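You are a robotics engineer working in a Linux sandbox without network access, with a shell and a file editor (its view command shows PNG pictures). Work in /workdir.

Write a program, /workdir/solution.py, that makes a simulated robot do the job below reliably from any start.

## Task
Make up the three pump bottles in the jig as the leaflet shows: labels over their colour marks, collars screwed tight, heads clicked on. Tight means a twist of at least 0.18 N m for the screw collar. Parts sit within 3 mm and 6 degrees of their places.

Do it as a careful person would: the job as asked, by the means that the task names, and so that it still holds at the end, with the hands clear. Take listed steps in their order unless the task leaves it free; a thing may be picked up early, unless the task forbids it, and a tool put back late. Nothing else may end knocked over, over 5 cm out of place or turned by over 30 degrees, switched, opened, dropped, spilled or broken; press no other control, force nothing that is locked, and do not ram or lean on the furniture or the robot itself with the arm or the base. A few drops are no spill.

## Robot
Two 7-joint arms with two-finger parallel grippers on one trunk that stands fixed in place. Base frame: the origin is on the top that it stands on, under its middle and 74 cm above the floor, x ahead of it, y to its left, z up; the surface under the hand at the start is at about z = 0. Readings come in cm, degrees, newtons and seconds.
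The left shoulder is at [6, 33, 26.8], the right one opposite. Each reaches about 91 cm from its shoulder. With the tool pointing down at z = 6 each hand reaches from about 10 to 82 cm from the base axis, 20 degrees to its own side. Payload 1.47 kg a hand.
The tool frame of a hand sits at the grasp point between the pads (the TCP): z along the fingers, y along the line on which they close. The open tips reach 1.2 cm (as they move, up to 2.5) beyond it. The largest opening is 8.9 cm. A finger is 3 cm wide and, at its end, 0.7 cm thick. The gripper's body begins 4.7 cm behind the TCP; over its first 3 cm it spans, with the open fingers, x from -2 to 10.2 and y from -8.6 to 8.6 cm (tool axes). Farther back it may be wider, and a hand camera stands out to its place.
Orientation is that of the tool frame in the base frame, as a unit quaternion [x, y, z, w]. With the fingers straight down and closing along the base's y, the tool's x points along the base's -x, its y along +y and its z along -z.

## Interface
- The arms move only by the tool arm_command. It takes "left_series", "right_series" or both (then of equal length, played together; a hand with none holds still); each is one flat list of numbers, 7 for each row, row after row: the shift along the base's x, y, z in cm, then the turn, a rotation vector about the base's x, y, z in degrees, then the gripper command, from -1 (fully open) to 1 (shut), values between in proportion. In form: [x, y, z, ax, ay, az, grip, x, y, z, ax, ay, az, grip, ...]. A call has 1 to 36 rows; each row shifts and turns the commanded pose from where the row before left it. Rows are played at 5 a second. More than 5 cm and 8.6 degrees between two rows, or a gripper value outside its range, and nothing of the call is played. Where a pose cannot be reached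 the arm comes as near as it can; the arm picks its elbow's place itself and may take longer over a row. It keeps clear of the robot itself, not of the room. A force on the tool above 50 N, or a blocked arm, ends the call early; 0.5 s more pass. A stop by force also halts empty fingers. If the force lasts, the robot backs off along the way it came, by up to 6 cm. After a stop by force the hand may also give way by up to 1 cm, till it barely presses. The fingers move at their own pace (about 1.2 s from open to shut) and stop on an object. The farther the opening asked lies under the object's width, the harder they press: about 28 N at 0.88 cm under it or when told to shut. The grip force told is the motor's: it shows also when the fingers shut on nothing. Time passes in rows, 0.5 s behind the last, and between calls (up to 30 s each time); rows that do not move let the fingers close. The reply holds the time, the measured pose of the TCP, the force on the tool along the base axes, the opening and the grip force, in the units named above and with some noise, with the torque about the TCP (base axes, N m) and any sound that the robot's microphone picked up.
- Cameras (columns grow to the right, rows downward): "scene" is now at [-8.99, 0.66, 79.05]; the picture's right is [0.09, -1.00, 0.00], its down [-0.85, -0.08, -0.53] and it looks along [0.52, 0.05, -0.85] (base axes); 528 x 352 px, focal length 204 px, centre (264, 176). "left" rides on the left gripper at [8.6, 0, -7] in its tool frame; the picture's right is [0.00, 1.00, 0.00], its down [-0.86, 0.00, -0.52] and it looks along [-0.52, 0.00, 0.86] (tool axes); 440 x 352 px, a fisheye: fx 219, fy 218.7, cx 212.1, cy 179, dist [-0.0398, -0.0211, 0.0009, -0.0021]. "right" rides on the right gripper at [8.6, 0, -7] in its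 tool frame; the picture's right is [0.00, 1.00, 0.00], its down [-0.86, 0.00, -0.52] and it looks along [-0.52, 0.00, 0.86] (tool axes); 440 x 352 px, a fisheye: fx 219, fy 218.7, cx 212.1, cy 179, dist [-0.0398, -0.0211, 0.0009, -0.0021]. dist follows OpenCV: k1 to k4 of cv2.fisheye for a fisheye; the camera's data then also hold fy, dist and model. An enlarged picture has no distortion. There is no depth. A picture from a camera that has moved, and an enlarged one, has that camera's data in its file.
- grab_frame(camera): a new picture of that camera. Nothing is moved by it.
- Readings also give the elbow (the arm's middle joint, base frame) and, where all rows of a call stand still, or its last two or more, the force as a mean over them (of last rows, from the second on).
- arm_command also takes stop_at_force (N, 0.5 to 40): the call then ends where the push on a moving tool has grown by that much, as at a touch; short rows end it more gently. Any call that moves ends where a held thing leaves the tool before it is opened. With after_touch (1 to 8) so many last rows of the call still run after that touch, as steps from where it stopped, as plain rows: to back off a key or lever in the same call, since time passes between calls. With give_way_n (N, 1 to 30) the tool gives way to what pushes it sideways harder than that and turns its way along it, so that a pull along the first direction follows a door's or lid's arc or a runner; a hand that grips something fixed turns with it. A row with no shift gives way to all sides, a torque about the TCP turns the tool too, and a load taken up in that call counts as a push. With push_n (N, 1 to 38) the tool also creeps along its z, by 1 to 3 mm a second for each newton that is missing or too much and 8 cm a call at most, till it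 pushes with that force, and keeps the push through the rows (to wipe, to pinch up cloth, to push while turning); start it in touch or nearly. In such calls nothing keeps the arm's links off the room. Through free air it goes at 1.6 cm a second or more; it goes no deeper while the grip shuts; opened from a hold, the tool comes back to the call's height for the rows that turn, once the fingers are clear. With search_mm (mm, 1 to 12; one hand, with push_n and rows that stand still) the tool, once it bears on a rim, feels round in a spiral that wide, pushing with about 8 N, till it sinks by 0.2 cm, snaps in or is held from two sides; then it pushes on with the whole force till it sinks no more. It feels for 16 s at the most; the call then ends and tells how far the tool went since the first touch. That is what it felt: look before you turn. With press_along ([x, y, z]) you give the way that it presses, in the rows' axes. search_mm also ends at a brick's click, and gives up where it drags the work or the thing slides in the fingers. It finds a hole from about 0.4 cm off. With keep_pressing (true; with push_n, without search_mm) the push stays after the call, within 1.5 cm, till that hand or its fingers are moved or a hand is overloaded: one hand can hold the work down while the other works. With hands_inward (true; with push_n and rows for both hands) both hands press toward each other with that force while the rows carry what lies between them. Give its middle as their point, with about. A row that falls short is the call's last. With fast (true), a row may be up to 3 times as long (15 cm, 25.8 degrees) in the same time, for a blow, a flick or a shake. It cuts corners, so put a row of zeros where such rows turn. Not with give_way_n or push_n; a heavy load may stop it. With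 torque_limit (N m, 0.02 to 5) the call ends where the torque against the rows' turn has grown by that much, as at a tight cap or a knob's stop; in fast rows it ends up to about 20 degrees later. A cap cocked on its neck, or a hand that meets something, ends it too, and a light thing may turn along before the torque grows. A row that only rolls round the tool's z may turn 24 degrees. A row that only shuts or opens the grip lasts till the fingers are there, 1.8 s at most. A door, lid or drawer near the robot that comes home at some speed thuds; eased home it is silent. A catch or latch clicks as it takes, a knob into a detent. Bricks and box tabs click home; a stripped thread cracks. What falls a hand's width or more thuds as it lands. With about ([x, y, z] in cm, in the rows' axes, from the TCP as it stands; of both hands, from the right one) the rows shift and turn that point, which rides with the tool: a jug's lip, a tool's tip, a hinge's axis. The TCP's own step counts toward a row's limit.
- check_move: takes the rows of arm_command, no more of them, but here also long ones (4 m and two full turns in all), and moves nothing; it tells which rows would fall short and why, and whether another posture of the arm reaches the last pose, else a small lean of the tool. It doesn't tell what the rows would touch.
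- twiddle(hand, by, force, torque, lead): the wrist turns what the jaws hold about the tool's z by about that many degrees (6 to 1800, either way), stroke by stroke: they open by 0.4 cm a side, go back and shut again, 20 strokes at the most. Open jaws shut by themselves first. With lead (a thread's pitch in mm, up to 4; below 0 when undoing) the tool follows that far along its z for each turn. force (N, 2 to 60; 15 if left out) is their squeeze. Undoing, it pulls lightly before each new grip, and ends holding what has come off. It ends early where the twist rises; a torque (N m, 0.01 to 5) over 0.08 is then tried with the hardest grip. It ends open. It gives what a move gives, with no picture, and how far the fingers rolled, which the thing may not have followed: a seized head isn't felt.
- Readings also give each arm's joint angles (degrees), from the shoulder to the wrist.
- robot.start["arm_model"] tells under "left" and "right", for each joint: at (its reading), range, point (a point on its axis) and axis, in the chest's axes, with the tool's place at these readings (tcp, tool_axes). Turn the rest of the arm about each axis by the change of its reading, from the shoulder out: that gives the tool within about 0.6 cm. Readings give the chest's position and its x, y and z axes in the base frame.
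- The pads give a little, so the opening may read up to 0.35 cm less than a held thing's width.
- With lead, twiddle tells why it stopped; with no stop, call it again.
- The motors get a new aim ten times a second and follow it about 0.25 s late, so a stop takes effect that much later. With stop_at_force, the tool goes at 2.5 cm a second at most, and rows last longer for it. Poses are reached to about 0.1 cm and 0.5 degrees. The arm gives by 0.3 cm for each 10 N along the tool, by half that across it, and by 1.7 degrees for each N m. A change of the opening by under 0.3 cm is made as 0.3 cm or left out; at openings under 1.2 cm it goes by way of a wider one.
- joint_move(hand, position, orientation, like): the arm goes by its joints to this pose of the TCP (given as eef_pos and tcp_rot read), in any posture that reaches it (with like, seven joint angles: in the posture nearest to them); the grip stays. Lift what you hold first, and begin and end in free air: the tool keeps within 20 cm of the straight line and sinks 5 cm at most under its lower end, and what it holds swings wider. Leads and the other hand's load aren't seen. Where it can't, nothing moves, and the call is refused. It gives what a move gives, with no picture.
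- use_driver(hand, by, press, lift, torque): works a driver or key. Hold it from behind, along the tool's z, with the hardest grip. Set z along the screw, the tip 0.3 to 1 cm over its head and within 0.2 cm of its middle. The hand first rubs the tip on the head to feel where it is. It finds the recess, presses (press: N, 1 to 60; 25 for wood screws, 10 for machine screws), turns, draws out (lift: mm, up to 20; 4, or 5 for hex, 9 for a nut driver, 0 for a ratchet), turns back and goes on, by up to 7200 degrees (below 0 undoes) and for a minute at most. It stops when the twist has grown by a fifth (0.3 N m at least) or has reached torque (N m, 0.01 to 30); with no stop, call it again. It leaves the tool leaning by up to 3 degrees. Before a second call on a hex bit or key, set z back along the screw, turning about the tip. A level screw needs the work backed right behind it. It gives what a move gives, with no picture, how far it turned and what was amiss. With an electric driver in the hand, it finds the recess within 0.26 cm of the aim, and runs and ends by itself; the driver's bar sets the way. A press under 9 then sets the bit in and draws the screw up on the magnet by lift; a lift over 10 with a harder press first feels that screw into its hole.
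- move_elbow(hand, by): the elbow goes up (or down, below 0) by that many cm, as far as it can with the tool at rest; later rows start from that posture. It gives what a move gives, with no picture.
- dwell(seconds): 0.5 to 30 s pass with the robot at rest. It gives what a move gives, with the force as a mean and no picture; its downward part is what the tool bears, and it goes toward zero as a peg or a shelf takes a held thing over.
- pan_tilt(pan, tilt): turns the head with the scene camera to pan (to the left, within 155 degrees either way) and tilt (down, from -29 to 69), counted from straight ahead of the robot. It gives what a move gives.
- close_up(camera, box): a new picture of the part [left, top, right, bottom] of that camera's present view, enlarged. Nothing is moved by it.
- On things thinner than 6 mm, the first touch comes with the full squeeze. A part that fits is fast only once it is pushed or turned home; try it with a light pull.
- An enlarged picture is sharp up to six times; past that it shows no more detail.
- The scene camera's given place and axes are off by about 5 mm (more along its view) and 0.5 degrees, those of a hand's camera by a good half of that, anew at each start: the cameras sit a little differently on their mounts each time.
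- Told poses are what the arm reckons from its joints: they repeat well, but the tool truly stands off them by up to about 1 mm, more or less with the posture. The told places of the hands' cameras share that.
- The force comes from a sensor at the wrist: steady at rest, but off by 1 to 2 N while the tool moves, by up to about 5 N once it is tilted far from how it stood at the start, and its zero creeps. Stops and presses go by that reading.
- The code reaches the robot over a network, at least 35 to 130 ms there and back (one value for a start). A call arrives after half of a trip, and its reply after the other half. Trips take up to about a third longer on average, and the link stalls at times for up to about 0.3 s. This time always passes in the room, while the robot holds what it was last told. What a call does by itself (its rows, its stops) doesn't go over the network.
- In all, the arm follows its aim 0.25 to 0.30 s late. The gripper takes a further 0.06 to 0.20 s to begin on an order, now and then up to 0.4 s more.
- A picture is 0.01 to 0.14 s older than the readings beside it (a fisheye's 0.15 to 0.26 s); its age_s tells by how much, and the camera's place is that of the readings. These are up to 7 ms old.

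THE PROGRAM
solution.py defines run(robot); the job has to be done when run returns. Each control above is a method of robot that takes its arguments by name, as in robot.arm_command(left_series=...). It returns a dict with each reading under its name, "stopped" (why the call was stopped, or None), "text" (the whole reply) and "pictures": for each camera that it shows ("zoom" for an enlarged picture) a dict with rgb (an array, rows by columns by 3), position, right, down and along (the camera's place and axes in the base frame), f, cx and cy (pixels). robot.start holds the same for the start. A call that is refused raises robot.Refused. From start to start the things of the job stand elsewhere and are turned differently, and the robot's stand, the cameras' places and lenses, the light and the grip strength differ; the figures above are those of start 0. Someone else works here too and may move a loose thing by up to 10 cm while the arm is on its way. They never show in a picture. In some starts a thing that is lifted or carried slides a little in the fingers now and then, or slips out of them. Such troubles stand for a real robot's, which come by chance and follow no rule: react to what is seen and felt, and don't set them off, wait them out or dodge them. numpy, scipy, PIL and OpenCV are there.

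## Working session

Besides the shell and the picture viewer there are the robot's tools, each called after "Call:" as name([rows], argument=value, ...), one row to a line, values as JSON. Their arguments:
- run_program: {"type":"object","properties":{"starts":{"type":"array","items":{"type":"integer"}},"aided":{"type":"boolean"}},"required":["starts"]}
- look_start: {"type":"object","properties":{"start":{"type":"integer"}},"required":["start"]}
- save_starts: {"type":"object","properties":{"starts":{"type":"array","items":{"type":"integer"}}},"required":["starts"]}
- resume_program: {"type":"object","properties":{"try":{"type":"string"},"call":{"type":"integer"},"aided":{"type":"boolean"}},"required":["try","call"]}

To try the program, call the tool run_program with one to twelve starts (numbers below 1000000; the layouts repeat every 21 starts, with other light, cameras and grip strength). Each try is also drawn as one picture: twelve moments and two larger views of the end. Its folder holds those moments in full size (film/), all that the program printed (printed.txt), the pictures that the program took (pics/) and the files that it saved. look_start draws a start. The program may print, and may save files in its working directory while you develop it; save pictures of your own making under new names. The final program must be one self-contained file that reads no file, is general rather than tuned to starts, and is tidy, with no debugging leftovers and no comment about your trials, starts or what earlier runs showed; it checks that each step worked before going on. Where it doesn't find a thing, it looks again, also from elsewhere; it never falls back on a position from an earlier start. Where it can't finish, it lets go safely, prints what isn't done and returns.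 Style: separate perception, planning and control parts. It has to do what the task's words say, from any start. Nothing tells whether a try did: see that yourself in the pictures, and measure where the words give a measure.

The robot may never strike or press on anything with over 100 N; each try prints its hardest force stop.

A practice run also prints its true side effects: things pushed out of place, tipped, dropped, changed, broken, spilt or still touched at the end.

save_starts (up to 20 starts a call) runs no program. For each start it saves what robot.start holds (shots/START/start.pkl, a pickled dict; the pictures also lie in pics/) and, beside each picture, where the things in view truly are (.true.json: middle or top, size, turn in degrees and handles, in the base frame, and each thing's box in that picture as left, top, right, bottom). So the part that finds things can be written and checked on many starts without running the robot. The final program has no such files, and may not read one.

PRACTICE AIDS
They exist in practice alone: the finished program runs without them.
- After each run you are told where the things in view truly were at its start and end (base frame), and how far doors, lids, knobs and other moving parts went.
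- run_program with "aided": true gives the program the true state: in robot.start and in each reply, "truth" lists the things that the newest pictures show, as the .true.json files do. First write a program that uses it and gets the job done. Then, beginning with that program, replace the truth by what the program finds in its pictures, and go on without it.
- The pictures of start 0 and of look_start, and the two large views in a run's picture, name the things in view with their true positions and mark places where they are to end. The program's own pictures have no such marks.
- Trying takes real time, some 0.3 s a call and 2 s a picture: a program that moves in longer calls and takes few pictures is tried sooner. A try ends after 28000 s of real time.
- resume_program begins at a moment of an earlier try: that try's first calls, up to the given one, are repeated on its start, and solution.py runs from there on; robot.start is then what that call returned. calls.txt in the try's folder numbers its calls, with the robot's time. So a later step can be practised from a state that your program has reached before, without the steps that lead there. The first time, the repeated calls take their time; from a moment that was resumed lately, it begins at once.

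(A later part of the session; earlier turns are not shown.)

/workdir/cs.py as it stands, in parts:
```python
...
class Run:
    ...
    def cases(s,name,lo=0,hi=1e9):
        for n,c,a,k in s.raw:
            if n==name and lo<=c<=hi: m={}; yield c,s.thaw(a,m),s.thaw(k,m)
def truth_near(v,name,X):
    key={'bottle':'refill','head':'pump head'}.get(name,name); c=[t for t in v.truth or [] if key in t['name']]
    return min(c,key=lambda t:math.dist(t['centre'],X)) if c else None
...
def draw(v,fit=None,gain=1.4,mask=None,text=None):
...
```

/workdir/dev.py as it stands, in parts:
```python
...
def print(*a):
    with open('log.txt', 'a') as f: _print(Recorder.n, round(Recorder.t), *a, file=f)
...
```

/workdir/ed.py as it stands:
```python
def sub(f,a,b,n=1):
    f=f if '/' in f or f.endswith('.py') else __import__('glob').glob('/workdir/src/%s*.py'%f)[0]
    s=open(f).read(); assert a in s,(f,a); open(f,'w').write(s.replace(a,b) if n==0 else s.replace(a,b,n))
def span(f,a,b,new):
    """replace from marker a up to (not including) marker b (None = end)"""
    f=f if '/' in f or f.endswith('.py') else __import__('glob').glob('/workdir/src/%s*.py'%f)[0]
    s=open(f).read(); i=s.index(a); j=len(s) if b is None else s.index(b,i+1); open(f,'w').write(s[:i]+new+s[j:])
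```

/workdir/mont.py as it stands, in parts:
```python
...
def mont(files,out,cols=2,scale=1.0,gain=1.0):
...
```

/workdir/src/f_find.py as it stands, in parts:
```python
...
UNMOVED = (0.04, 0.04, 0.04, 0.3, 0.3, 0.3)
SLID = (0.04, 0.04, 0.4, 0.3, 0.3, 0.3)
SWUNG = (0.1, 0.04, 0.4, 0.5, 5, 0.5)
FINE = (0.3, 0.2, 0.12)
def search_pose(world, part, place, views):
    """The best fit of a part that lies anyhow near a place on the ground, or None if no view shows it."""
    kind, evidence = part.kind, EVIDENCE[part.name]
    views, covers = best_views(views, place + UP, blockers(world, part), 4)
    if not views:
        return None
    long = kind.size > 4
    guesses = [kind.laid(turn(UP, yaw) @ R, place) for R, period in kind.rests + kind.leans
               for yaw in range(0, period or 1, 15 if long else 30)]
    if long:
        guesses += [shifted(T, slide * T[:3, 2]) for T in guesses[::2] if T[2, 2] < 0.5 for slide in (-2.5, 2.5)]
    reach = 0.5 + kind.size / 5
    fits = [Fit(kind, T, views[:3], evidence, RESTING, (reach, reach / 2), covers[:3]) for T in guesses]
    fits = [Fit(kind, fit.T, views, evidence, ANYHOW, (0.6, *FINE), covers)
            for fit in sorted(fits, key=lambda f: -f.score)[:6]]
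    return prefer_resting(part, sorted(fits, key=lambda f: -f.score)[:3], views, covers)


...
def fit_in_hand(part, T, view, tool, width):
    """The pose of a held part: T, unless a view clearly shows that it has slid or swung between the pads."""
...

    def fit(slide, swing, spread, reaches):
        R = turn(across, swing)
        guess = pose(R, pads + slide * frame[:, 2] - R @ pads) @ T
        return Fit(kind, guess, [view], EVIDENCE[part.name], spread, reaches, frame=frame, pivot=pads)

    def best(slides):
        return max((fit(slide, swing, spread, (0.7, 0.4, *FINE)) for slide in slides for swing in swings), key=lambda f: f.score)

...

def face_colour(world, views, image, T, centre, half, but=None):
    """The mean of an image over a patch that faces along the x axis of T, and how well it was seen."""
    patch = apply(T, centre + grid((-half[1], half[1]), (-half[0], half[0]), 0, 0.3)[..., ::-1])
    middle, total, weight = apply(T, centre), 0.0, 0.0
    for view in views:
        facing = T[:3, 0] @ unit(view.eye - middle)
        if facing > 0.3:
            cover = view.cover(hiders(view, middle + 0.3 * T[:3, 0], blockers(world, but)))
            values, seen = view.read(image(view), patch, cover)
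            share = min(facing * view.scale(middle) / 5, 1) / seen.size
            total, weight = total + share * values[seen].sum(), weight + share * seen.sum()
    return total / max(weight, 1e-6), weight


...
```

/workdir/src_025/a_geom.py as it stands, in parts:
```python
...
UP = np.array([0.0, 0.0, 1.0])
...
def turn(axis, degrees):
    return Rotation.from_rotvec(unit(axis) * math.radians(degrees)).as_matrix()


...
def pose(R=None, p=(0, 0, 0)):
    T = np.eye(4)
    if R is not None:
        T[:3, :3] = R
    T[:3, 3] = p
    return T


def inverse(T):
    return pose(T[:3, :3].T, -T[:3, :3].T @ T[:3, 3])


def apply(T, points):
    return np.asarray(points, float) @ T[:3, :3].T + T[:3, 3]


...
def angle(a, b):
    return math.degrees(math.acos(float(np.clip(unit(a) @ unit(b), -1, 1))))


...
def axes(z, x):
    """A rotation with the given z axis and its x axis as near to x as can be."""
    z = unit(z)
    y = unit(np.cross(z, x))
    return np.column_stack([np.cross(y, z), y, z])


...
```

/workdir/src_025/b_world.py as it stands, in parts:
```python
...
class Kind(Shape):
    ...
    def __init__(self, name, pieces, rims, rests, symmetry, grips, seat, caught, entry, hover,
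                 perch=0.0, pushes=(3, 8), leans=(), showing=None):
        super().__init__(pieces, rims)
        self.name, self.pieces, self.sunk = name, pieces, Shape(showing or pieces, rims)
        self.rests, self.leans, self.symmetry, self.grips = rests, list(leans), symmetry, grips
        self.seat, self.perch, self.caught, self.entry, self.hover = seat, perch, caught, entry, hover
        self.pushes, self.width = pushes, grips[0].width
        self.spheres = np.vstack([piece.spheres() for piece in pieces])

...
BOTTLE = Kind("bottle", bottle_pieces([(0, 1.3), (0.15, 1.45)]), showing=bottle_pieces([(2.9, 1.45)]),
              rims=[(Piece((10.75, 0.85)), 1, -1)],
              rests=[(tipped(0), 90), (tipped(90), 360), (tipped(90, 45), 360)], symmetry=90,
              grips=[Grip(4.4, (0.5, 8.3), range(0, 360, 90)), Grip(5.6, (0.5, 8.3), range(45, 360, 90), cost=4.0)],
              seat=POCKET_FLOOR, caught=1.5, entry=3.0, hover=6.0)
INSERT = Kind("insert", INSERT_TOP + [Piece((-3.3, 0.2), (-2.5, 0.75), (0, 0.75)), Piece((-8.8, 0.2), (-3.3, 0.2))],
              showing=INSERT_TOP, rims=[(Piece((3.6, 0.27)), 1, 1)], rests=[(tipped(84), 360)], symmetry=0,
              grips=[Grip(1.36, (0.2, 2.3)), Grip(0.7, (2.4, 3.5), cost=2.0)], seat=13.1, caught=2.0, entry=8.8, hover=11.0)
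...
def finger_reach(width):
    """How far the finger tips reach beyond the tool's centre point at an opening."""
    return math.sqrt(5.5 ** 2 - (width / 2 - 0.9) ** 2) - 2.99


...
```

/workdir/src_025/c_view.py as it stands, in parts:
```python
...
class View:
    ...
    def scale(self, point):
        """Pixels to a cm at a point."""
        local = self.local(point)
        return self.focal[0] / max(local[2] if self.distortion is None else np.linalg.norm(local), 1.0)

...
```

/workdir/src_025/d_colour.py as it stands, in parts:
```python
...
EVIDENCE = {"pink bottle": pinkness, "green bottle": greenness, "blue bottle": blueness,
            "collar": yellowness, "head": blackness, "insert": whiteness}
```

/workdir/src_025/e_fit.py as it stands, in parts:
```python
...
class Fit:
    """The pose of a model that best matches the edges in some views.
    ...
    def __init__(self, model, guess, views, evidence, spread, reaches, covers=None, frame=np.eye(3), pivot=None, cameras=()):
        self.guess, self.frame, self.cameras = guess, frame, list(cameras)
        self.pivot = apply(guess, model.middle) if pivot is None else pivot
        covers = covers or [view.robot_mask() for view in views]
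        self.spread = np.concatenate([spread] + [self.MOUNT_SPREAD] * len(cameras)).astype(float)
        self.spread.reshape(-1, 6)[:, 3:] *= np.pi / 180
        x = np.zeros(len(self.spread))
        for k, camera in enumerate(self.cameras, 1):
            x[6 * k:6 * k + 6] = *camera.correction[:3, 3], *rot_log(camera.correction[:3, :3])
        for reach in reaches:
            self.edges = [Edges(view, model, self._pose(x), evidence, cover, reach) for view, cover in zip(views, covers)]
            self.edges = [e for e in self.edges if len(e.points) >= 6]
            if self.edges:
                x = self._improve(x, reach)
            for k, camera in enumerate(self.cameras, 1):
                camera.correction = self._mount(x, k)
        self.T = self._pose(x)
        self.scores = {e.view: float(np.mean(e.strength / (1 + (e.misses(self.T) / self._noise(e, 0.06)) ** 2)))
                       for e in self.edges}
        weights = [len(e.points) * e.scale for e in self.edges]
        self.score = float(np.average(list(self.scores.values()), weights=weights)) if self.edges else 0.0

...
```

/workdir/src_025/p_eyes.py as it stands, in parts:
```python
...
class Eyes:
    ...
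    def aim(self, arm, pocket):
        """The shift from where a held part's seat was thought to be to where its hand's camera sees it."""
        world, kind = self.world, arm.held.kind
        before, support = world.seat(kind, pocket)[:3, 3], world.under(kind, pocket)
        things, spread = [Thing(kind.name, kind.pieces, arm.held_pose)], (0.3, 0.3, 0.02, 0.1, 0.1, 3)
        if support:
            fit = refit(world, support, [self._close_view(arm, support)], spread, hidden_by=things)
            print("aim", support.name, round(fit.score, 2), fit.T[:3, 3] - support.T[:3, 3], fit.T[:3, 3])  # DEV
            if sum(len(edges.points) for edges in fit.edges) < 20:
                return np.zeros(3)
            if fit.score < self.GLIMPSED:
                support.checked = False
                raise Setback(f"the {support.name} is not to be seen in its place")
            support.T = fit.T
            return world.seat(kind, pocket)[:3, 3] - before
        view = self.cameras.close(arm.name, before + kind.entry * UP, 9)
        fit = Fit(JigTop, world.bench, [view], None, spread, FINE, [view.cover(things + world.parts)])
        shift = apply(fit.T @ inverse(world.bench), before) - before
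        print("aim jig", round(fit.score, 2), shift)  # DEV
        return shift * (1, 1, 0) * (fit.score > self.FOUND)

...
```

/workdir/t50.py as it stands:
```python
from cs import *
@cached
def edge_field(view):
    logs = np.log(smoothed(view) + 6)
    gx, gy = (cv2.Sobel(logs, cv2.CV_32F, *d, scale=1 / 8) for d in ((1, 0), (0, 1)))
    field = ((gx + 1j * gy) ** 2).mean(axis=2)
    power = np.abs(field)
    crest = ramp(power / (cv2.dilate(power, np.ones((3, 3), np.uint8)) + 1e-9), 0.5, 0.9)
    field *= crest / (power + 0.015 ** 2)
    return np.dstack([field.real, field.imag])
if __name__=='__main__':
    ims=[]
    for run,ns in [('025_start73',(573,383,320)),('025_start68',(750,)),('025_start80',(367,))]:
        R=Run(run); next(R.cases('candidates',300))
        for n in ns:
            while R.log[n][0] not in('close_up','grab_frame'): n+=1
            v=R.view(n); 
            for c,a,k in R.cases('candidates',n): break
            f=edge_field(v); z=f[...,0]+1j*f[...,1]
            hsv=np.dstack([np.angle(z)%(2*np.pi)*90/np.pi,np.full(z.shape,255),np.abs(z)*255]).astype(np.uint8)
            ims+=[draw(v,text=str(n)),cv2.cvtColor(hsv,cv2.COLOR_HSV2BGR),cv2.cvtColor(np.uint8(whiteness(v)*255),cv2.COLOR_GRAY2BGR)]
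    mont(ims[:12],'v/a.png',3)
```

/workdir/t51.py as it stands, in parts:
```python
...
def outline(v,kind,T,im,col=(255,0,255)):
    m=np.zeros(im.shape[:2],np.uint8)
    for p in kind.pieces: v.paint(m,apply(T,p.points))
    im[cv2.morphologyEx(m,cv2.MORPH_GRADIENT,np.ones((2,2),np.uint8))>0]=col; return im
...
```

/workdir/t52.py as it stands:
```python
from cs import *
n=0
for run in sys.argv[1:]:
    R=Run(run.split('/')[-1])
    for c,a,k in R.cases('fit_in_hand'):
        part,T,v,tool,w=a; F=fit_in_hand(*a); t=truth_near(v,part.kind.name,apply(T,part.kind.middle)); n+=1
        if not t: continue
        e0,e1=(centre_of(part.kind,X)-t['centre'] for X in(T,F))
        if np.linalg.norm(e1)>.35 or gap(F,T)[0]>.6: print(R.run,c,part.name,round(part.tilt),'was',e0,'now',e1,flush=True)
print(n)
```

```bash
cd /workdir; cat > t53.py <<'E'
from t51 import *
ims=[]
for run,calls in [('025_start71',(329,334,351)),('025_start66',(199,201,204)),('025_start64',(437,442))]:
    R=Run(run)
    for c,a,k in R.cases('fit_in_hand'):
        if c in calls:
            part,T,v,tool,w=a; F=fit_in_hand(*a); t=truth_near(v,part.kind.name,apply(T,part.kind.middle))
            f=Fit(part.kind,F,[v],EVIDENCE[part.name],UNMOVED,FINE)
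            print(run,c,round(angle(T[:3,2],UP)),round(angle(F[:3,2],UP)),t['tilt'],tool[:3,2],w)
            ims.append(outline(v,part.kind,F,outline(v,part.kind,T,draw(v,text='%s %d %.2f'%(run[-2:],c,f.score),gain=1.1),(0,255,255))))
mont(ims,'v/a.png',4)
E
python3 t53.py
```

```text
025_start71 329 90 124 132 [ 0.  0. -1.] 4.4
025_start71 334 90 90 105 [-0.23 -0.39 -0.89] 4.4
025_start71 351 90 96 104 [-0.23 -0.39 -0.89] 4.4
025_start66 199 90 114 89 [-0.05  0.22 -0.97] 4.4
025_start66 201 114 114 89 [-0.05  0.22 -0.97] 4.4
025_start66 204 90 90 65 [-0.13  0.59 -0.8 ] 4.4
025_start64 437 84 84 47 [ 0.75  0.08 -0.66] 1.36
025_start64 442 0 0 47 [-0.    0.58 -0.82] 1.36
```

View /workdir/v/a.png

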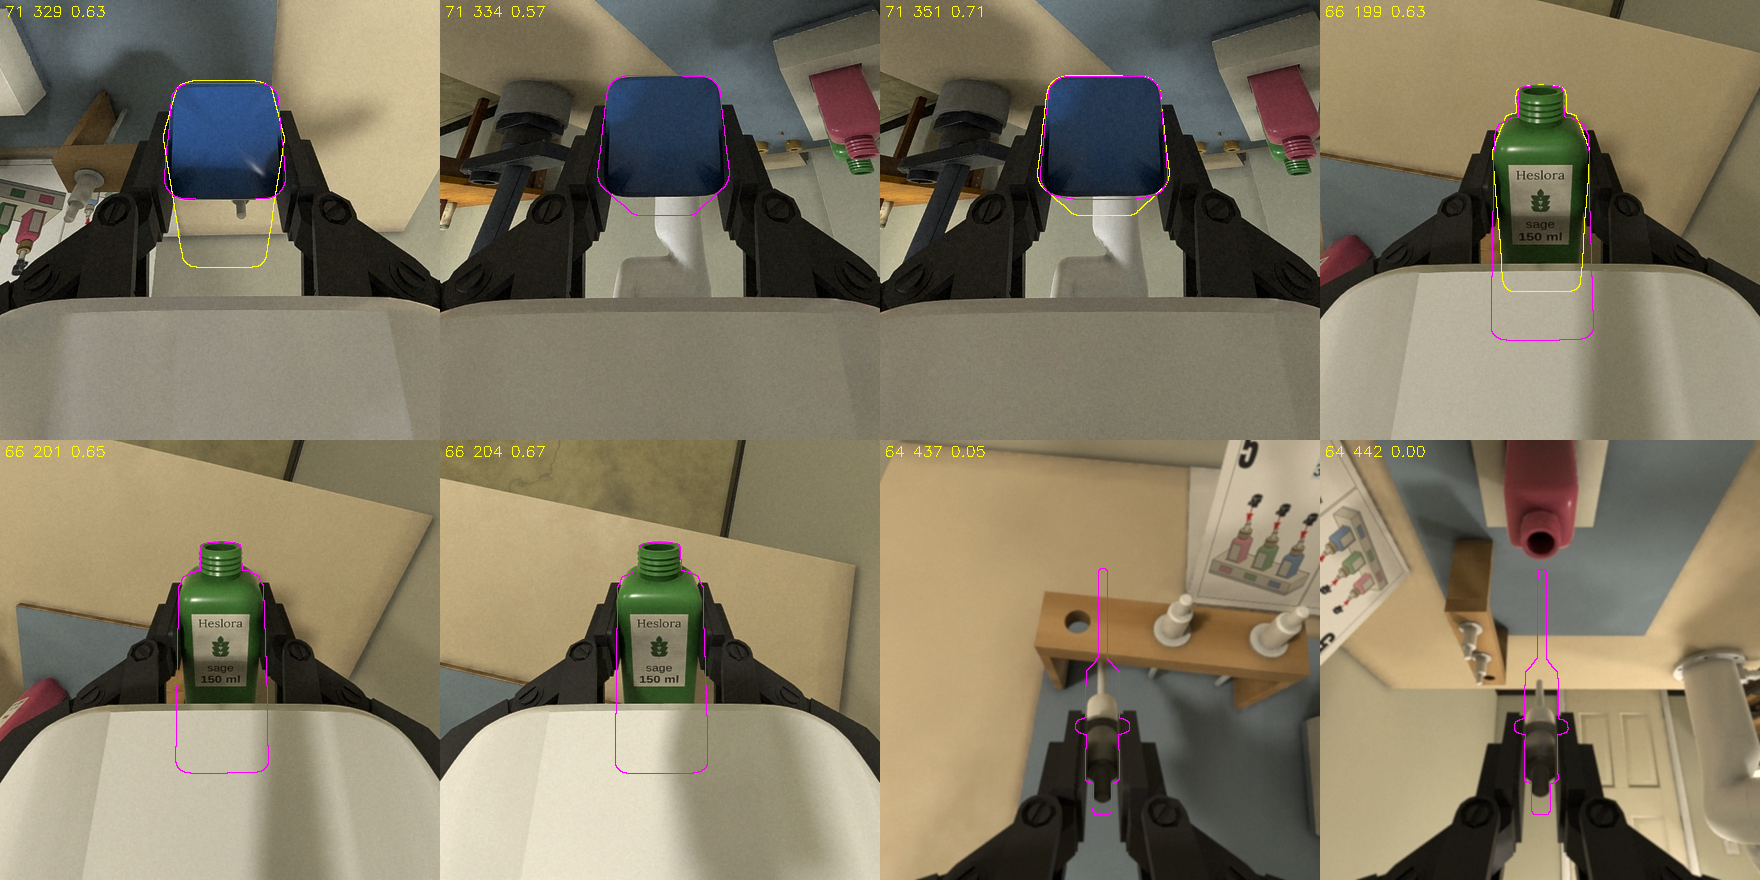

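```bash
cd /workdir; python3 - <<'E'
from ed import *
span('f_',"    def best(slides):","def face_colour",'''    swinging = kind.long and part.tilt > 20
    spread = SWUNG if swinging or not kind.long else SLID
    motions = [((0, 0.5), (0,)), (np.arange(1, min(kind.size, 4), 0.6), (0,))]
    motions += [((0, 0.7, 1.4), (-swing, swing)) for swing in (13, 26, 39, 52)] * swinging
    found, bar = T, max(fit(0, 0, UNMOVED, FINE).score + 0.12, 0.3)
    for slides, swings in motions:
        moved = max((fit(slide, swing, spread, (0.7, 0.4, *FINE)) for slide in slides for swing in swings), key=lambda f: f.score)
        if moved.score > bar:
            found, bar = moved.T, moved.score + 0.08
    return found


''')
sub('f_',"    long = kind.size > 4\n","")
sub('f_',"15 if long else 30","15 if kind.long else 30")
sub('f_',"    if long:\n","    if kind.long:\n")
sub('b_',"self.pushes, self.width = pushes, grips[0].width","self.pushes, self.width, self.long = pushes, grips[0].width, self.size > 4")
E
(python3 t52.py runs/026_start{0,1,6} runs/024_* > o1.txt 2>&1 &  python3 t52.py runs/025_* runs/023_* > o2.txt 2>&1; wait); cat o1.txt o2.txt | cut -c1-130
```

```text
024_start41 300 blue bottle 0 was [-0.04 -0.05  0.36] now [-0.04 -0.05  0.36]
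Traceback (most recent call last):
  File "/workdir/t52.py", line 6, in <module>
    part,T,v,tool,w=a; F=fit_in_hand(*a); t=truth_near(v,part.kind.name,apply(T,part.kind.middle)); n+=1
                         ~~~~~~~~~~~^^^^
  File "<string>", line 981, in fit_in_hand
TypeError: can't multiply sequence by non-int of type 'numpy.bool'
025_start64 437 insert 84 was [1.07 0.05 2.27] now [1.07 0.05 2.27]
025_start64 442 insert 84 was [-0.15 -3.03 -1.36] now [-0.15 -3.03 -1.36]
025_start66 126 green bottle 90 was [-0.01 -0.4  -0.01] now [-0.01 -0.4  -0.01]
025_start66 199 green bottle 90 was [ 0.03 -0.04  0.05] now [-0.01  0.13  0.9 ]
025_start66 201 green bottle 90 was [-0.01  0.12  0.87] now [-0.01  0.12  0.87]
025_start66 204 green bottle 90 was [ 0.06 -0.27  0.9 ] now [ 0.06 -0.27  0.9 ]
Traceback (most recent call last):
  File "/workdir/t52.py", line 6, in <module>
    part,T,v,tool,w=a; F=fit_in_hand(*a); t=truth_near(v,part.kind.name,apply(T,part.kind.middle)); n+=1
                         ~~~~~~~~~~~^^^^
  File "<string>", line 981, in fit_in_hand
TypeError: can't multiply sequence by non-int of type 'numpy.bool'
```

```bash
cd /workdir; python3 - <<'E'
from ed import *
sub('f_',"    motions += [((0, 0.7, 1.4), (-swing, swing)) for swing in (13, 26, 39, 52)] * swinging\n","    if swinging:\n        motions += [((0, 0.7, 1.4), (-swing, swing)) for swing in (13, 26, 39, 52)]\n")
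E
cat > t54.py <<'E'
from t51 import *
for run,calls in [('025_start66',(199,)),('025_start64',(437,442)),('025_start71',(329,))]:
    R=Run(run)
    for c,a,k in R.cases('fit_in_hand'):
        if c in calls:
            part,T,view,tool,width=a; kind,across=part.kind,tool[:3,1]
            frame = axes(np.cross(across, np.cross(across, UP)) + 1e-3 * tool[:3, 2], np.cross(across, UP) + 1e-3 * tool[:3, 0])
            pads = apply(tool, (0, 0, finger_reach(width) - 0.8)); t=truth_near(view,part.kind.name,apply(T,part.kind.middle)); print(run,c,t['tilt'])
            for swing in range(-52,53,13):
                row=[]
                for slide in(0,.7,1.4):
                    Rr = turn(across, swing); guess = pose(Rr, pads + slide * frame[:, 2] - Rr @ pads) @ T
                    f=Fit(kind, guess, [view], EVIDENCE[part.name], SWUNG, (0.7,0.4,*FINE), frame=frame, pivot=pads)
                    row.append('%.2f t%3d e%.1f n%2d'%(f.score,angle(f.T[:3,2],UP),math.dist(apply(f.T,kind.middle),t['centre']),sum(len(e.points) for e in f.edges)))
                print('  ',swing,' | '.join(row))
E
python3 t54.py
```

```text
025_start66 199 89
   -52 0.19 t137 e1.2 n15 | 0.20 t140 e0.7 n18 | 0.22 t142 e0.6 n21
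   -39 0.54 t123 e1.1 n17 | 0.42 t126 e0.8 n17 | 0.20 t134 e0.3 n19
   -26 0.60 t114 e0.9 n18 | 0.55 t115 e0.5 n18 | 0.44 t119 e0.0 n19
   -13 0.43 t 95 e0.4 n43 | 0.40 t101 e0.3 n35 | 0.36 t103 e0.7 n38
   0 0.45 t 86 e0.3 n46 | 0.52 t 91 e0.6 n47 | 0.30 t 87 e1.3 n54
   13 0.35 t 77 e0.6 n56 | 0.43 t 83 e1.1 n59 | 0.36 t 86 e1.0 n49
   26 0.40 t 75 e0.3 n51 | 0.36 t 78 e0.7 n55 | 0.34 t 81 e1.2 n58
   39 0.17 t 43 e0.9 n36 | 0.11 t 49 e1.7 n43 | 0.09 t 53 e2.2 n51
   52 0.18 t 43 e0.8 n38 | 0.11 t 38 e1.7 n40 | 0.08 t 35 e2.1 n40
025_start64 437 47
   -52 0.10 t 35 e1.2 n21 | 0.09 t 35 e1.4 n21 | 0.03 t 31 e2.2 n22
   -39 0.23 t 48 e0.5 n27 | 0.25 t 51 e0.1 n30 | 0.27 t 53 e0.6 n31
   -26 0.21 t 53 e0.4 n29 | 0.17 t 56 e0.1 n30 | 0.18 t 58 e0.6 n33
   -13 0.11 t 69 e1.4 n32 | 0.14 t 63 e0.3 n34 | 0.15 t 64 e0.5 n35
   0 0.04 t 83 e2.5 n33 | 0.09 t 81 e1.6 n33 | 0.11 t 83 e1.3 n31
   13 0.02 t 96 e3.4 n41 | 0.04 t 96 e2.7 n39 | 0.06 t 96 e2.1 n40
   26 0.03 t109 e4.2 n47 | 0.03 t108 e3.5 n45 | 0.05 t107 e2.8 n43
   39 0.01 t122 e5.0 n52 | 0.01 t122 e4.4 n48 | 0.02 t122 e3.7 n48
   52 0.00 t135 e5.8 n53 | 0.00 t135 e5.1 n53 | 0.01 t135 e4.4 n52
025_start64 442 47
   -52 0.20 t 48 e0.5 n22 | 0.17 t 52 e0.2 n21 | 0.19 t 54 e0.8 n19
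   -39 0.16 t 42 e0.5 n22 | 0.12 t 37 e0.9 n28 | 0.05 t 38 e1.7 n26
   -26 0.11 t 28 e1.5 n30 | 0.08 t 25 e1.8 n33 | 0.05 t 25 e2.7 n35
   -13 0.01 t 12 e2.4 n28 | 0.00 t 12 e2.8 n31 | 0.03 t 12 e3.3 n43
   0 0.00 t  0 e3.3 n36 | 0.01 t  0 e3.7 n40 | 0.05 t  0 e4.1 n46
   13 0.00 t 13 e4.2 n43 | 0.00 t 13 e4.6 n48 | 0.04 t 12 e4.8 n50
   26 0.01 t 26 e5.0 n47 | 0.01 t 25 e5.2 n50 | 0.02 t 26 e5.5 n57
   39 0.00 t 39 e5.8 n52 | 0.01 t 38 e5.9 n55 | 0.00 t 39 e6.1 n60
   52 0.00 t 52 e6.5 n53 | 0.02 t 52 e6.5 n54 | 0.02 t 52 e6.7 n59
025_start71 329 132
   -52 0.78 t 35 e4.9 n15 | 0.78 t 39 e4.6 n15 | 0.76 t 39 e4.5 n15
   -39 0.62 t 44 e4.2 n18 | 0.46 t 48 e3.8 n24 | 0.29 t 50 e3.5 n35
   -26 0.21 t 68 e3.1 n47 | 0.26 t 64 e3.0 n43 | 0.26 t 62 e2.9 n45
   -13 0.20 t 78 e3.1 n43 | 0.17 t 74 e3.0 n48 | 0.18 t 70 e2.8 n48
   0 0.25 t 90 e2.8 n39 | 0.21 t 85 e2.8 n42 | 0.17 t 80 e2.7 n47
   13 0.37 t104 e2.2 n36 | 0.32 t101 e2.2 n38 | 0.04 t102 e0.8 n44
   26 0.42 t115 e1.5 n32 | 0.54 t117 e1.3 n30 | 0.11 t113 e0.6 n39
   39 0.50 t125 e0.6 n29 | 0.59 t124 e0.7 n30 | 0.08 t128 e1.2 n36
   52 0.54 t142 e0.8 n31 | 0.54 t142 e0.8 n31 | 0.56 t141 e0.7 n31
```

```bash
cd /workdir; python3 - <<'E'
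from ed import *
span('f_',"    def fit(slide, swing, spread, reaches):","def face_colour",'''    def fit(slide, swing, spread, reaches=(0.7, 0.4, *FINE)):
        """A merit and a pose. A pose counts the less, the less of it is in sight and the higher it lies."""
        R = turn(across, swing)
        guess = pose(R, pads + slide * frame[:, 2] - R @ pads) @ T
        result = Fit(kind, guess, [view], EVIDENCE[part.name], spread, reaches, frame=frame, pivot=pads)
        rise = (apply(result.T, kind.middle) - apply(T, kind.middle))[2]
        return result.score * result.count / (result.count + 8) - 0.06 * max(rise, 0), result.T

    swinging = kind.long and part.tilt > 20
    motions = [((0, 0.5), (0,)), (np.arange(1, min(kind.size, 4), 0.6), (0,))]
    if swinging:
        motions += [((0, 0.7, 1.4), (-swing, swing)) for swing in (13, 26, 39, 52)]
    found, bar = T, max(fit(0, 0, UNMOVED, FINE)[0] + 0.1, 0.2)
    for slides, swings in motions:
        merit, moved = max((fit(slide, swing, SWUNG if swinging or not kind.long else SLID)
                            for slide in slides for swing in swings), key=lambda item: item[0])
        if merit > bar:
            found, bar = moved, merit + 0.05
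    return found


''')
sub('e_',"        weights = [len(e.points) * e.scale for e in self.edges]\n","        self.count = sum(len(e.points) for e in self.edges)\n        weights = [len(e.points) * e.scale for e in self.edges]\n")
sub('p_',"if sum(len(edges.points) for edges in fit.edges) < 20:","if fit.count < 20:")
E
(python3 t52.py runs/026_start{0,1,6} runs/024_* > o1.txt 2>&1 &  python3 t52.py runs/025_* runs/023_* > o2.txt 2>&1; wait); cat o1.txt o2.txt | cut -c1-130; grep -h -E "LANDED|Setback" runs/026_start{9,15,17,0,1,6,7,10,18,8,22}/log.txt | wc -l
```

```text
024_start41 300 blue bottle 0 was [-0.04 -0.05  0.36] now [-0.04 -0.05  0.36]
024_start53 133 green bottle 90 was [-0.04 -0.34 -0.08] now [-0.04 -0.34 -0.08]
024_start53 137 green bottle 90 was [ 0.05  0.01 -0.35] now [ 0.05  0.01 -0.35]
024_start53 202 pink bottle 90 was [0.06 0.04 0.34] now [ 0.09  0.06 -0.04]
024_start54 415 insert 0 was [-0.24 -0.26 -0.09] now [-0.24 -0.26 -0.09]
024_start56 111 green bottle 90 was [0.03 0.07 0.3 ] now [-0.03 -0.02 -0.12]
024_start56 145 pink bottle 90 was [ 0.04 -0.04  0.25] now [ 0.04 -0.   -0.04]
024_start56 189 blue bottle 90 was [0.02 0.11 0.01] now [-0.08  1.21  2.07]
333
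025_start64 437 insert 84 was [1.07 0.05 2.27] now [ 0.18 -0.   -0.57]
025_start64 442 insert 84 was [-0.15 -3.03 -1.36] now [-0.15 -3.03 -1.36]
025_start66 126 green bottle 90 was [-0.01 -0.4  -0.01] now [-0.01 -0.4  -0.01]
025_start66 199 green bottle 90 was [ 0.03 -0.04  0.05] now [ 0.04 -0.17 -0.49]
025_start66 201 green bottle 90 was [-0.01  0.12  0.87] now [-0.01  0.12  0.87]
025_start66 204 green bottle 90 was [ 0.06 -0.27  0.9 ] now [-0.04 -0.   -0.58]
025_start71 329 blue bottle 90 was [ 0.92 -0.02  2.42] now [0.51 0.01 1.22]
025_start71 334 blue bottle 90 was [0.13 0.08 1.35] now [0.13 0.08 1.35]
025_start71 341 blue bottle 90 was [0.12 0.07 1.29] now [0.12 0.07 1.29]
025_start71 344 blue bottle 90 was [0.12 0.07 1.29] now [0.12 0.07 1.29]
025_start71 351 blue bottle 90 was [0.18 0.1  1.31] now [0.18 0.1  1.31]
025_start71 354 blue bottle 90 was [0.19 0.12 1.28] now [0.19 0.12 1.28]
025_start71 398 blue bottle 90 was [0.02 0.1  2.59] now [-0.04  0.03 -0.1 ]
025_start71 1161 head 95 was [-0.08  0.02 -0.11] now [-0.11  0.16 -0.31]
025_start78 727 insert 84 was [-0.11  0.01  0.16] now [ 0.06 -0.06 -0.65]
025_start78 733 insert 84 was [ 0.11 -0.26 -0.14] now [-0.42  0.63 -0.6 ]
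023_start10 161 green bottle 0 was [ 0.12 -0.03 -0.73] now [ 0.12 -0.03 -0.73]
023_start15 328 green bottle 0 was [ 0.08 -0.04 -0.13] now [ 0.06 -0.01 -0.36]
023_start15 375 pink bottle 0 was [ 0.05 -0.13 -0.54] now [ 0.05 -0.13 -0.54]
023_start15 553 insert 0 was [-0.34 -0.45 -0.85] now [-0.34 -0.45 -0.85]
023_start15 556 insert 0 was [-0.36 -0.29 -0.91] now [-0.36 -0.29 -0.91]
023_start18 525 insert 0 was [0.43 0.32 0.22] now [0.43 0.32 0.22]
023_start19 261 pink bottle 0 was [-0.02  0.42 -0.2 ] now [-0.02  0.42 -0.2 ]
023_start2 158 pink bottle 0 was [-0.11 -0.04  0.61] now [-0.14 -0.05 -0.02]
023_start2 162 pink bottle 0 was [ 0.03 -0.33 -0.15] now [ 0.03 -0.33 -0.15]
023_start21 180 pink bottle 0 was [-0.08 -0.05  0.66] now [-0.08 -0.02  0.02]
023_start3 162 green bottle 0 was [-0.4  -0.08 -0.33] now [-0.4  -0.08 -0.33]
023_start4 167 green bottle 0 was [-0.16 -0.03 -0.38] now [-0.16 -0.03 -0.38]
023_start4 665 head 180 was [ 0.1   0.06 -0.17] now [-0.13  0.17 -0.42]
023_start4 669 head 180 was [ 0.13  0.1  -0.49] now [ 0.13  0.1  -0.49]
690
51
```

```bash
cd /workdir; cp t54.py t55.py; sed -i "s/for run,calls in .*/for run,calls in [('024_start56',(189,)),('025_start78',(727,))]:/" t55.py; python3 t55.py; sed -i "s/for run,calls in .*/for run,calls in [('024_start56',(189,)),('025_start78',(727,733)),('023_start15',(553,))]:/" t53.py; python3 t53.py
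```

```text
024_start56 189 90
   -52 0.60 t 35 e2.7 n16 | 0.65 t 35 e2.5 n16 | 0.69 t 34 e2.4 n16
   -39 0.38 t 45 e1.9 n24 | 0.24 t 49 e1.4 n39 | 0.25 t 51 e1.2 n40
   -26 0.22 t 71 e0.5 n49 | 0.22 t 68 e0.5 n47 | 0.21 t 64 e0.4 n49
   -13 0.26 t 80 e0.3 n47 | 0.26 t 76 e0.3 n47 | 0.22 t 71 e0.1 n49
   0 0.28 t 89 e0.1 n42 | 0.31 t 85 e0.1 n44 | 0.28 t 81 e0.3 n45
   13 0.27 t100 e0.4 n40 | 0.12 t101 e0.4 n33 | 0.11 t102 e2.2 n47
   26 0.34 t117 e1.3 n33 | 0.34 t116 e1.4 n33 | 0.06 t115 e2.9 n42
   39 0.26 t129 e2.2 n31 | 0.34 t116 e1.5 n34 | 0.05 t128 e3.6 n38
   52 0.12 t140 e3.1 n30 | 0.28 t142 e3.5 n32 | 0.29 t142 e3.5 n32
025_start78 727 86
   -52 0.03 t135 e4.2 n12 | 0.23 t132 e3.0 n17 | 0.36 t133 e2.6 n19
   -39 0.14 t121 e2.9 n17 | 0.40 t120 e2.0 n18 | 0.42 t123 e1.8 n19
   -26 0.34 t109 e2.1 n15 | 0.43 t108 e1.3 n16 | 0.42 t109 e0.8 n19
   -13 0.41 t 95 e0.9 n15 | 0.46 t 96 e0.5 n17 | 0.40 t 99 e0.3 n20
   0 0.48 t 77 e0.7 n28 | 0.44 t 83 e0.5 n28 | 0.41 t 88 e0.7 n33
   13 0.47 t 72 e1.1 n27 | 0.40 t 72 e1.4 n28 | 0.37 t 73 e1.7 n29
   26 0.37 t 62 e2.2 n23 | 0.42 t 59 e2.8 n22 | 0.40 t 60 e3.0 n24
   39 0.07 t 46 e2.9 n16 | 0.32 t 48 e3.9 n20 | 0.33 t 44 e4.5 n19
   52 0.17 t 30 e3.9 n14 | 0.08 t 31 e4.1 n13 | 0.07 t 32 e5.0 n11
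024_start56 189 90 35 90 [-0. -0. -1.] 4.4
025_start78 727 84 78 86 [ 0.3  -0.14 -0.94] 1.36
025_start78 733 0 13 2 [-0.49  0.84  0.23] 1.36
023_start15 553 9 9 0 [-0.  0. -1.] 1.36
```

View /workdir/v/a.png

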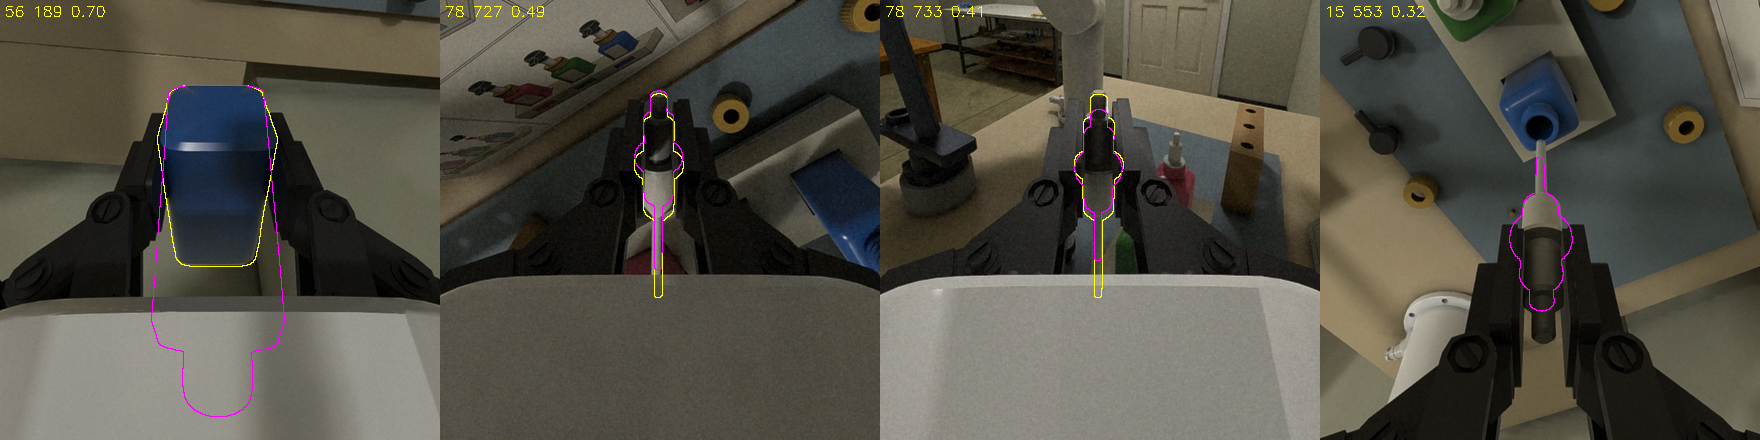

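```bash
cd /workdir; python3 - <<'E'
from ed import *
span('f_',"    def fit(slide, swing, spread, reaches=","def face_colour",'''    def fit(slide, swing, spread, reaches=(0.7, 0.4, *FINE)):
        R = turn(across, swing)
        guess = pose(R, pads + slide * frame[:, 2] - R @ pads) @ T
        return Fit(kind, guess, [view], EVIDENCE[part.name], spread, reaches, frame=frame, pivot=pads)

    def merit(moved):
        """A pose counts the less, the more of the part it would hide and the higher it lies."""
        rise = (apply(moved.T, kind.middle) - apply(T, kind.middle))[2]
        return moved.score * min(moved.count / max(unmoved.count, 1) + 0.1, 1) - 0.06 * max(rise - 0.5, 0)

    unmoved, swinging = fit(0, 0, UNMOVED, FINE), kind.long and part.tilt > 20
    steady = kind is INSERT or kind is BOTTLE and not swinging
    motions = [(slides, (0,), SLID if steady else SWUNG) for slides in ((0, 0.5), np.arange(1, min(kind.size, 4), 0.6))]
    if swinging:
        motions += [((0, 0.7, 1.4), swings, SWUNG) for swings in ((-13, 13), (-26, 26, -39, 39, -52, 52))]
    found, bar = T, max(unmoved.score + 0.12, 0.2 if swinging else 0.3)
    for slides, swings, spread in motions:
        moved = max((fit(slide, swing, spread) for slide in slides for swing in swings), key=merit)
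        if merit(moved) > bar:
            found, bar = moved.T, merit(moved) + 0.06
    return found


''')
E
(python3 t52.py runs/026_start{0,1,6,21} runs/024_* > o1.txt 2>&1 &  python3 t52.py runs/025_* runs/023_* > o2.txt 2>&1; wait); cat o1.txt o2.txt | awk '!/026_start21/ || NR%6==0' | cut -c1-130
```

```text
026_start21 547 green bottle 0 was [ 0.03 -0.05  2.24] now [ 0.01 -0.04 -0.04]
026_start21 577 green bottle 0 was [0.01 0.   2.79] now [0.   0.   0.03]
026_start21 607 green bottle 0 was [ 0.06 -0.01  2.64] now [ 0.04 -0.    0.04]
024_start41 300 blue bottle 0 was [-0.04 -0.05  0.36] now [-0.04 -0.05  0.36]
024_start53 133 green bottle 90 was [-0.04 -0.34 -0.08] now [-0.04 -0.34 -0.08]
024_start53 137 green bottle 90 was [ 0.05  0.01 -0.35] now [ 0.05  0.01 -0.35]
024_start53 165 pink bottle 90 was [ 0.03 -0.15 -0.08] now [ 0.02 -0.3  -0.19]
024_start53 202 pink bottle 90 was [0.06 0.04 0.34] now [ 0.09  0.06 -0.04]
024_start54 415 insert 0 was [-0.24 -0.26 -0.09] now [-0.24 -0.26 -0.09]
024_start56 111 green bottle 90 was [0.03 0.07 0.3 ] now [-0.03 -0.02 -0.12]
024_start56 145 pink bottle 90 was [ 0.04 -0.04  0.25] now [ 0.04 -0.   -0.04]
351
025_start64 437 insert 84 was [1.07 0.05 2.27] now [ 0.18 -0.   -0.57]
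025_start64 442 insert 84 was [-0.15 -3.03 -1.36] now [-0.15 -3.03 -1.36]
025_start66 126 green bottle 90 was [-0.01 -0.4  -0.01] now [-0.01 -0.4  -0.01]
025_start66 199 green bottle 90 was [ 0.03 -0.04  0.05] now [ 0.04 -0.17 -0.49]
025_start66 201 green bottle 90 was [-0.01  0.12  0.87] now [-0.01  0.12  0.87]
025_start66 204 green bottle 90 was [ 0.06 -0.27  0.9 ] now [ 0.06 -0.27  0.9 ]
025_start68 514 insert 84 was [ 0.05 -0.18  0.01] now [ 0.21 -0.19 -0.27]
025_start70 456 blue bottle 0 was [0.04 0.13 0.51] now [0.04 0.13 0.51]
025_start71 329 blue bottle 90 was [ 0.92 -0.02  2.42] now [0.38 0.02 0.6 ]
025_start71 334 blue bottle 90 was [0.13 0.08 1.35] now [0.13 0.08 1.35]
025_start71 341 blue bottle 90 was [0.12 0.07 1.29] now [0.12 0.07 1.29]
025_start71 344 blue bottle 90 was [0.12 0.07 1.29] now [0.12 0.07 1.29]
025_start71 351 blue bottle 90 was [0.18 0.1  1.31] now [0.18 0.1  1.31]
025_start71 354 blue bottle 90 was [0.19 0.12 1.28] now [0.19 0.12 1.28]
025_start71 398 blue bottle 90 was [0.02 0.1  2.59] now [-0.04  0.03 -0.1 ]
025_start78 733 insert 84 was [ 0.11 -0.26 -0.14] now [-0.42  0.63 -0.6 ]
023_start10 161 green bottle 0 was [ 0.12 -0.03 -0.73] now [ 0.12 -0.03 -0.73]
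023_start15 328 green bottle 0 was [ 0.08 -0.04 -0.13] now [ 0.06 -0.01 -0.36]
023_start15 375 pink bottle 0 was [ 0.05 -0.13 -0.54] now [ 0.05 -0.13 -0.54]
023_start15 553 insert 0 was [-0.34 -0.45 -0.85] now [-0.34 -0.45 -0.85]
023_start15 556 insert 0 was [-0.36 -0.29 -0.91] now [-0.36 -0.29 -0.91]
023_start18 525 insert 0 was [0.43 0.32 0.22] now [0.43 0.32 0.22]
023_start19 261 pink bottle 0 was [-0.02  0.42 -0.2 ] now [-0.02  0.42 -0.2 ]
023_start2 158 pink bottle 0 was [-0.11 -0.04  0.61] now [-0.14 -0.05 -0.02]
023_start2 162 pink bottle 0 was [ 0.03 -0.33 -0.15] now [ 0.03 -0.33 -0.15]
023_start21 180 pink bottle 0 was [-0.08 -0.05  0.66] now [-0.08 -0.02  0.02]
023_start3 162 green bottle 0 was [-0.4  -0.08 -0.33] now [-0.4  -0.08 -0.33]
023_start4 167 green bottle 0 was [-0.16 -0.03 -0.38] now [-0.16 -0.03 -0.38]
023_start4 665 head 180 was [ 0.1   0.06 -0.17] now [-0.13  0.17 -0.42]
690
```

```bash
cd /workdir; cat > t56.py <<'E'
from t51 import *
def drops(kinds=('insert','bottle')):
    for s in (9,15,17,0,1,6,7,10,18,8,22):
        R=Run('026_start%d'%s); earlier=[]
        for c,(W,part,views,X),k in R.cases('drop'):
            if part.kind.name in kinds:
                t=min((t for v in views for t in v.truth or []),key=lambda t:math.dist(t['centre'],X))
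                yield s,c,W,part,views,np.array(X),t,list(earlier)
            earlier.append(np.array(X))
if __name__=='__main__':
  ims=[]
  for s,c,W,part,views,X,t,earlier in drops(('insert','bottle','collar','head')):
    b=apply(inverse(W.bench),X)
    odd=t['tilt']>10 and abs(t['tilt']-(84 if part.kind is INSERT else 90))>4 and t['tilt']<170 or X[2]>(4 if part.kind is not BOTTLE else 7)
    print(s,c,part.name,b,t['tilt'],len(views),'*'*odd)
    if odd:
        v=max(views,key=lambda v:v.scale(X)); v=[v for v in views if v.zoom][-1]; ims.append(cv2.resize(draw(v,text='%d %d'%(s,c),gain=1.2),(300,300)))
  mont(ims,'v/a.png',6)
E
python3 t56.py
```

```text
9 272 insert [-8.96 12.49  3.78] 64 15 *Traceback (most recent call last):
  File "/workdir/t56.py", line 15, in <module>
    print(s,c,part.name,b,t['tilt'],len(views),'*'*odd)
                                               ~~~^~~~
TypeError: can't multiply sequence by non-int of type 'numpy.bool'
```

View /workdir/v/a.png

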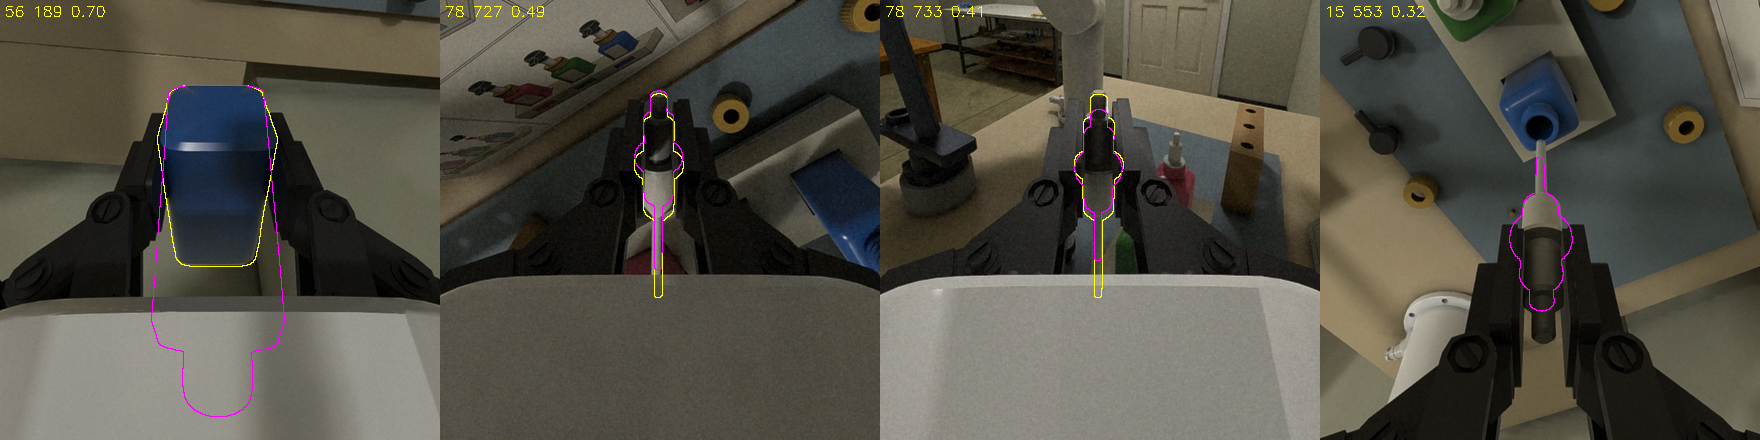

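```bash
cd /workdir; sed -i "s/'\*'\*odd/'*'*int(odd)/" t56.py; python3 t56.py
```

```text
9 272 insert [-8.96 12.49  3.78] 64 15 *
9 330 insert [ 1.94 14.81  1.78] 84 15 
9 385 insert [ 10.98 -14.47   1.68] 88 15 
9 448 collar [-9.93 -5.91  2.38] 90 15 
9 510 head [ -8.82 -10.61   2.18] 180 15 
15 304 insert [ 0.98 11.03 11.5 ] 4 15 *
15 359 insert [ 2.67 19.93  1.8 ] 84 15 
15 413 insert [-17.52  11.32   1.6 ] 81 15 
15 479 collar [13.97 16.94  1.5 ] 24 15 *
15 534 head [-22.22  -0.39   0.9 ] 70 15 *
17 318 insert [-7.62  4.27  1.78] 84 15 
17 376 insert [ 4.11 20.05  1.78] 84 15 
17 431 insert [ 0.86 -4.34  6.08] 82 15 *
17 493 collar [-10.53  -3.02   1.78] 180 15 
17 549 head [13.49 10.53  2.28] 91 15 
0 323 insert [ 1.19 -4.47  6.02] 82 15 *
0 379 insert [-0.17 24.62  1.82] 84 15 
0 432 insert [6.47 6.44 1.82] 84 15 
0 494 collar [-14.8  -12.4    2.42] 90 15 
1 155 pink bottle [ 2.21 -4.72 10.71] 0 15 *
1 215 green bottle [  2.28 -13.02   7.51] 90 15 *
1 271 blue bottle [-11.66   2.24   3.11] 90 15 
1 328 insert [14.54  2.64  0.91] 84 15 
6 297 insert [-2.65 -3.58  6.  ] 81 15 *
6 355 insert [-9.35  1.93  1.8 ] 84 15 
6 410 insert [ 7.55 -4.78  1.8 ] 84 15 
6 500 head [-14.34  14.93   2.2 ] 180 15 
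7 278 insert [6.   2.09 1.8 ] 84 15 
7 339 insert [11.08 -4.92  2.7 ] 104 15 *
7 403 insert [ 6.29 -3.32  4.3 ] 120 15 *
7 466 collar [-11.08  14.12   2.4 ] 90 15 
7 524 head [3.   3.19 7.3 ] 72 15 *
10 278 insert [ 2.49 23.67  1.82] 84 15 
10 336 insert [1.32 4.58 6.02] 82 15 *
10 393 insert [ 6.66 15.06  1.82] 84 15 
10 447 collar [10.11  0.55  1.82] 180 15 
10 508 head [-8.11 -4.59  2.22] 180 15 
18 218 pink bottle [ 2.92 24.75  3.11] 90 15 
18 281 blue bottle [-11.09  -9.15   3.11] 90 15 
18 339 insert [-13.79  -3.54   1.71] 82 15 
8 188 green bottle [  3.35 -17.51   3.11] 90 15 
8 242 blue bottle [ 2.83 -0.6   7.51] 90 15 *
8 308 insert [ 9.31 -4.93  1.81] 84 15 
22 304 insert [-10.61  -1.43   1.8 ] 84 15 
22 363 insert [-2.12  4.69  6.  ] 81 15 *
22 430 insert [11.61 -9.28  1.7 ] 91 15 *
22 493 collar [14.49  0.83  1.5 ] 155 15 *
22 547 head [ 3.9 -6.9  6.1] 63 15 *
```

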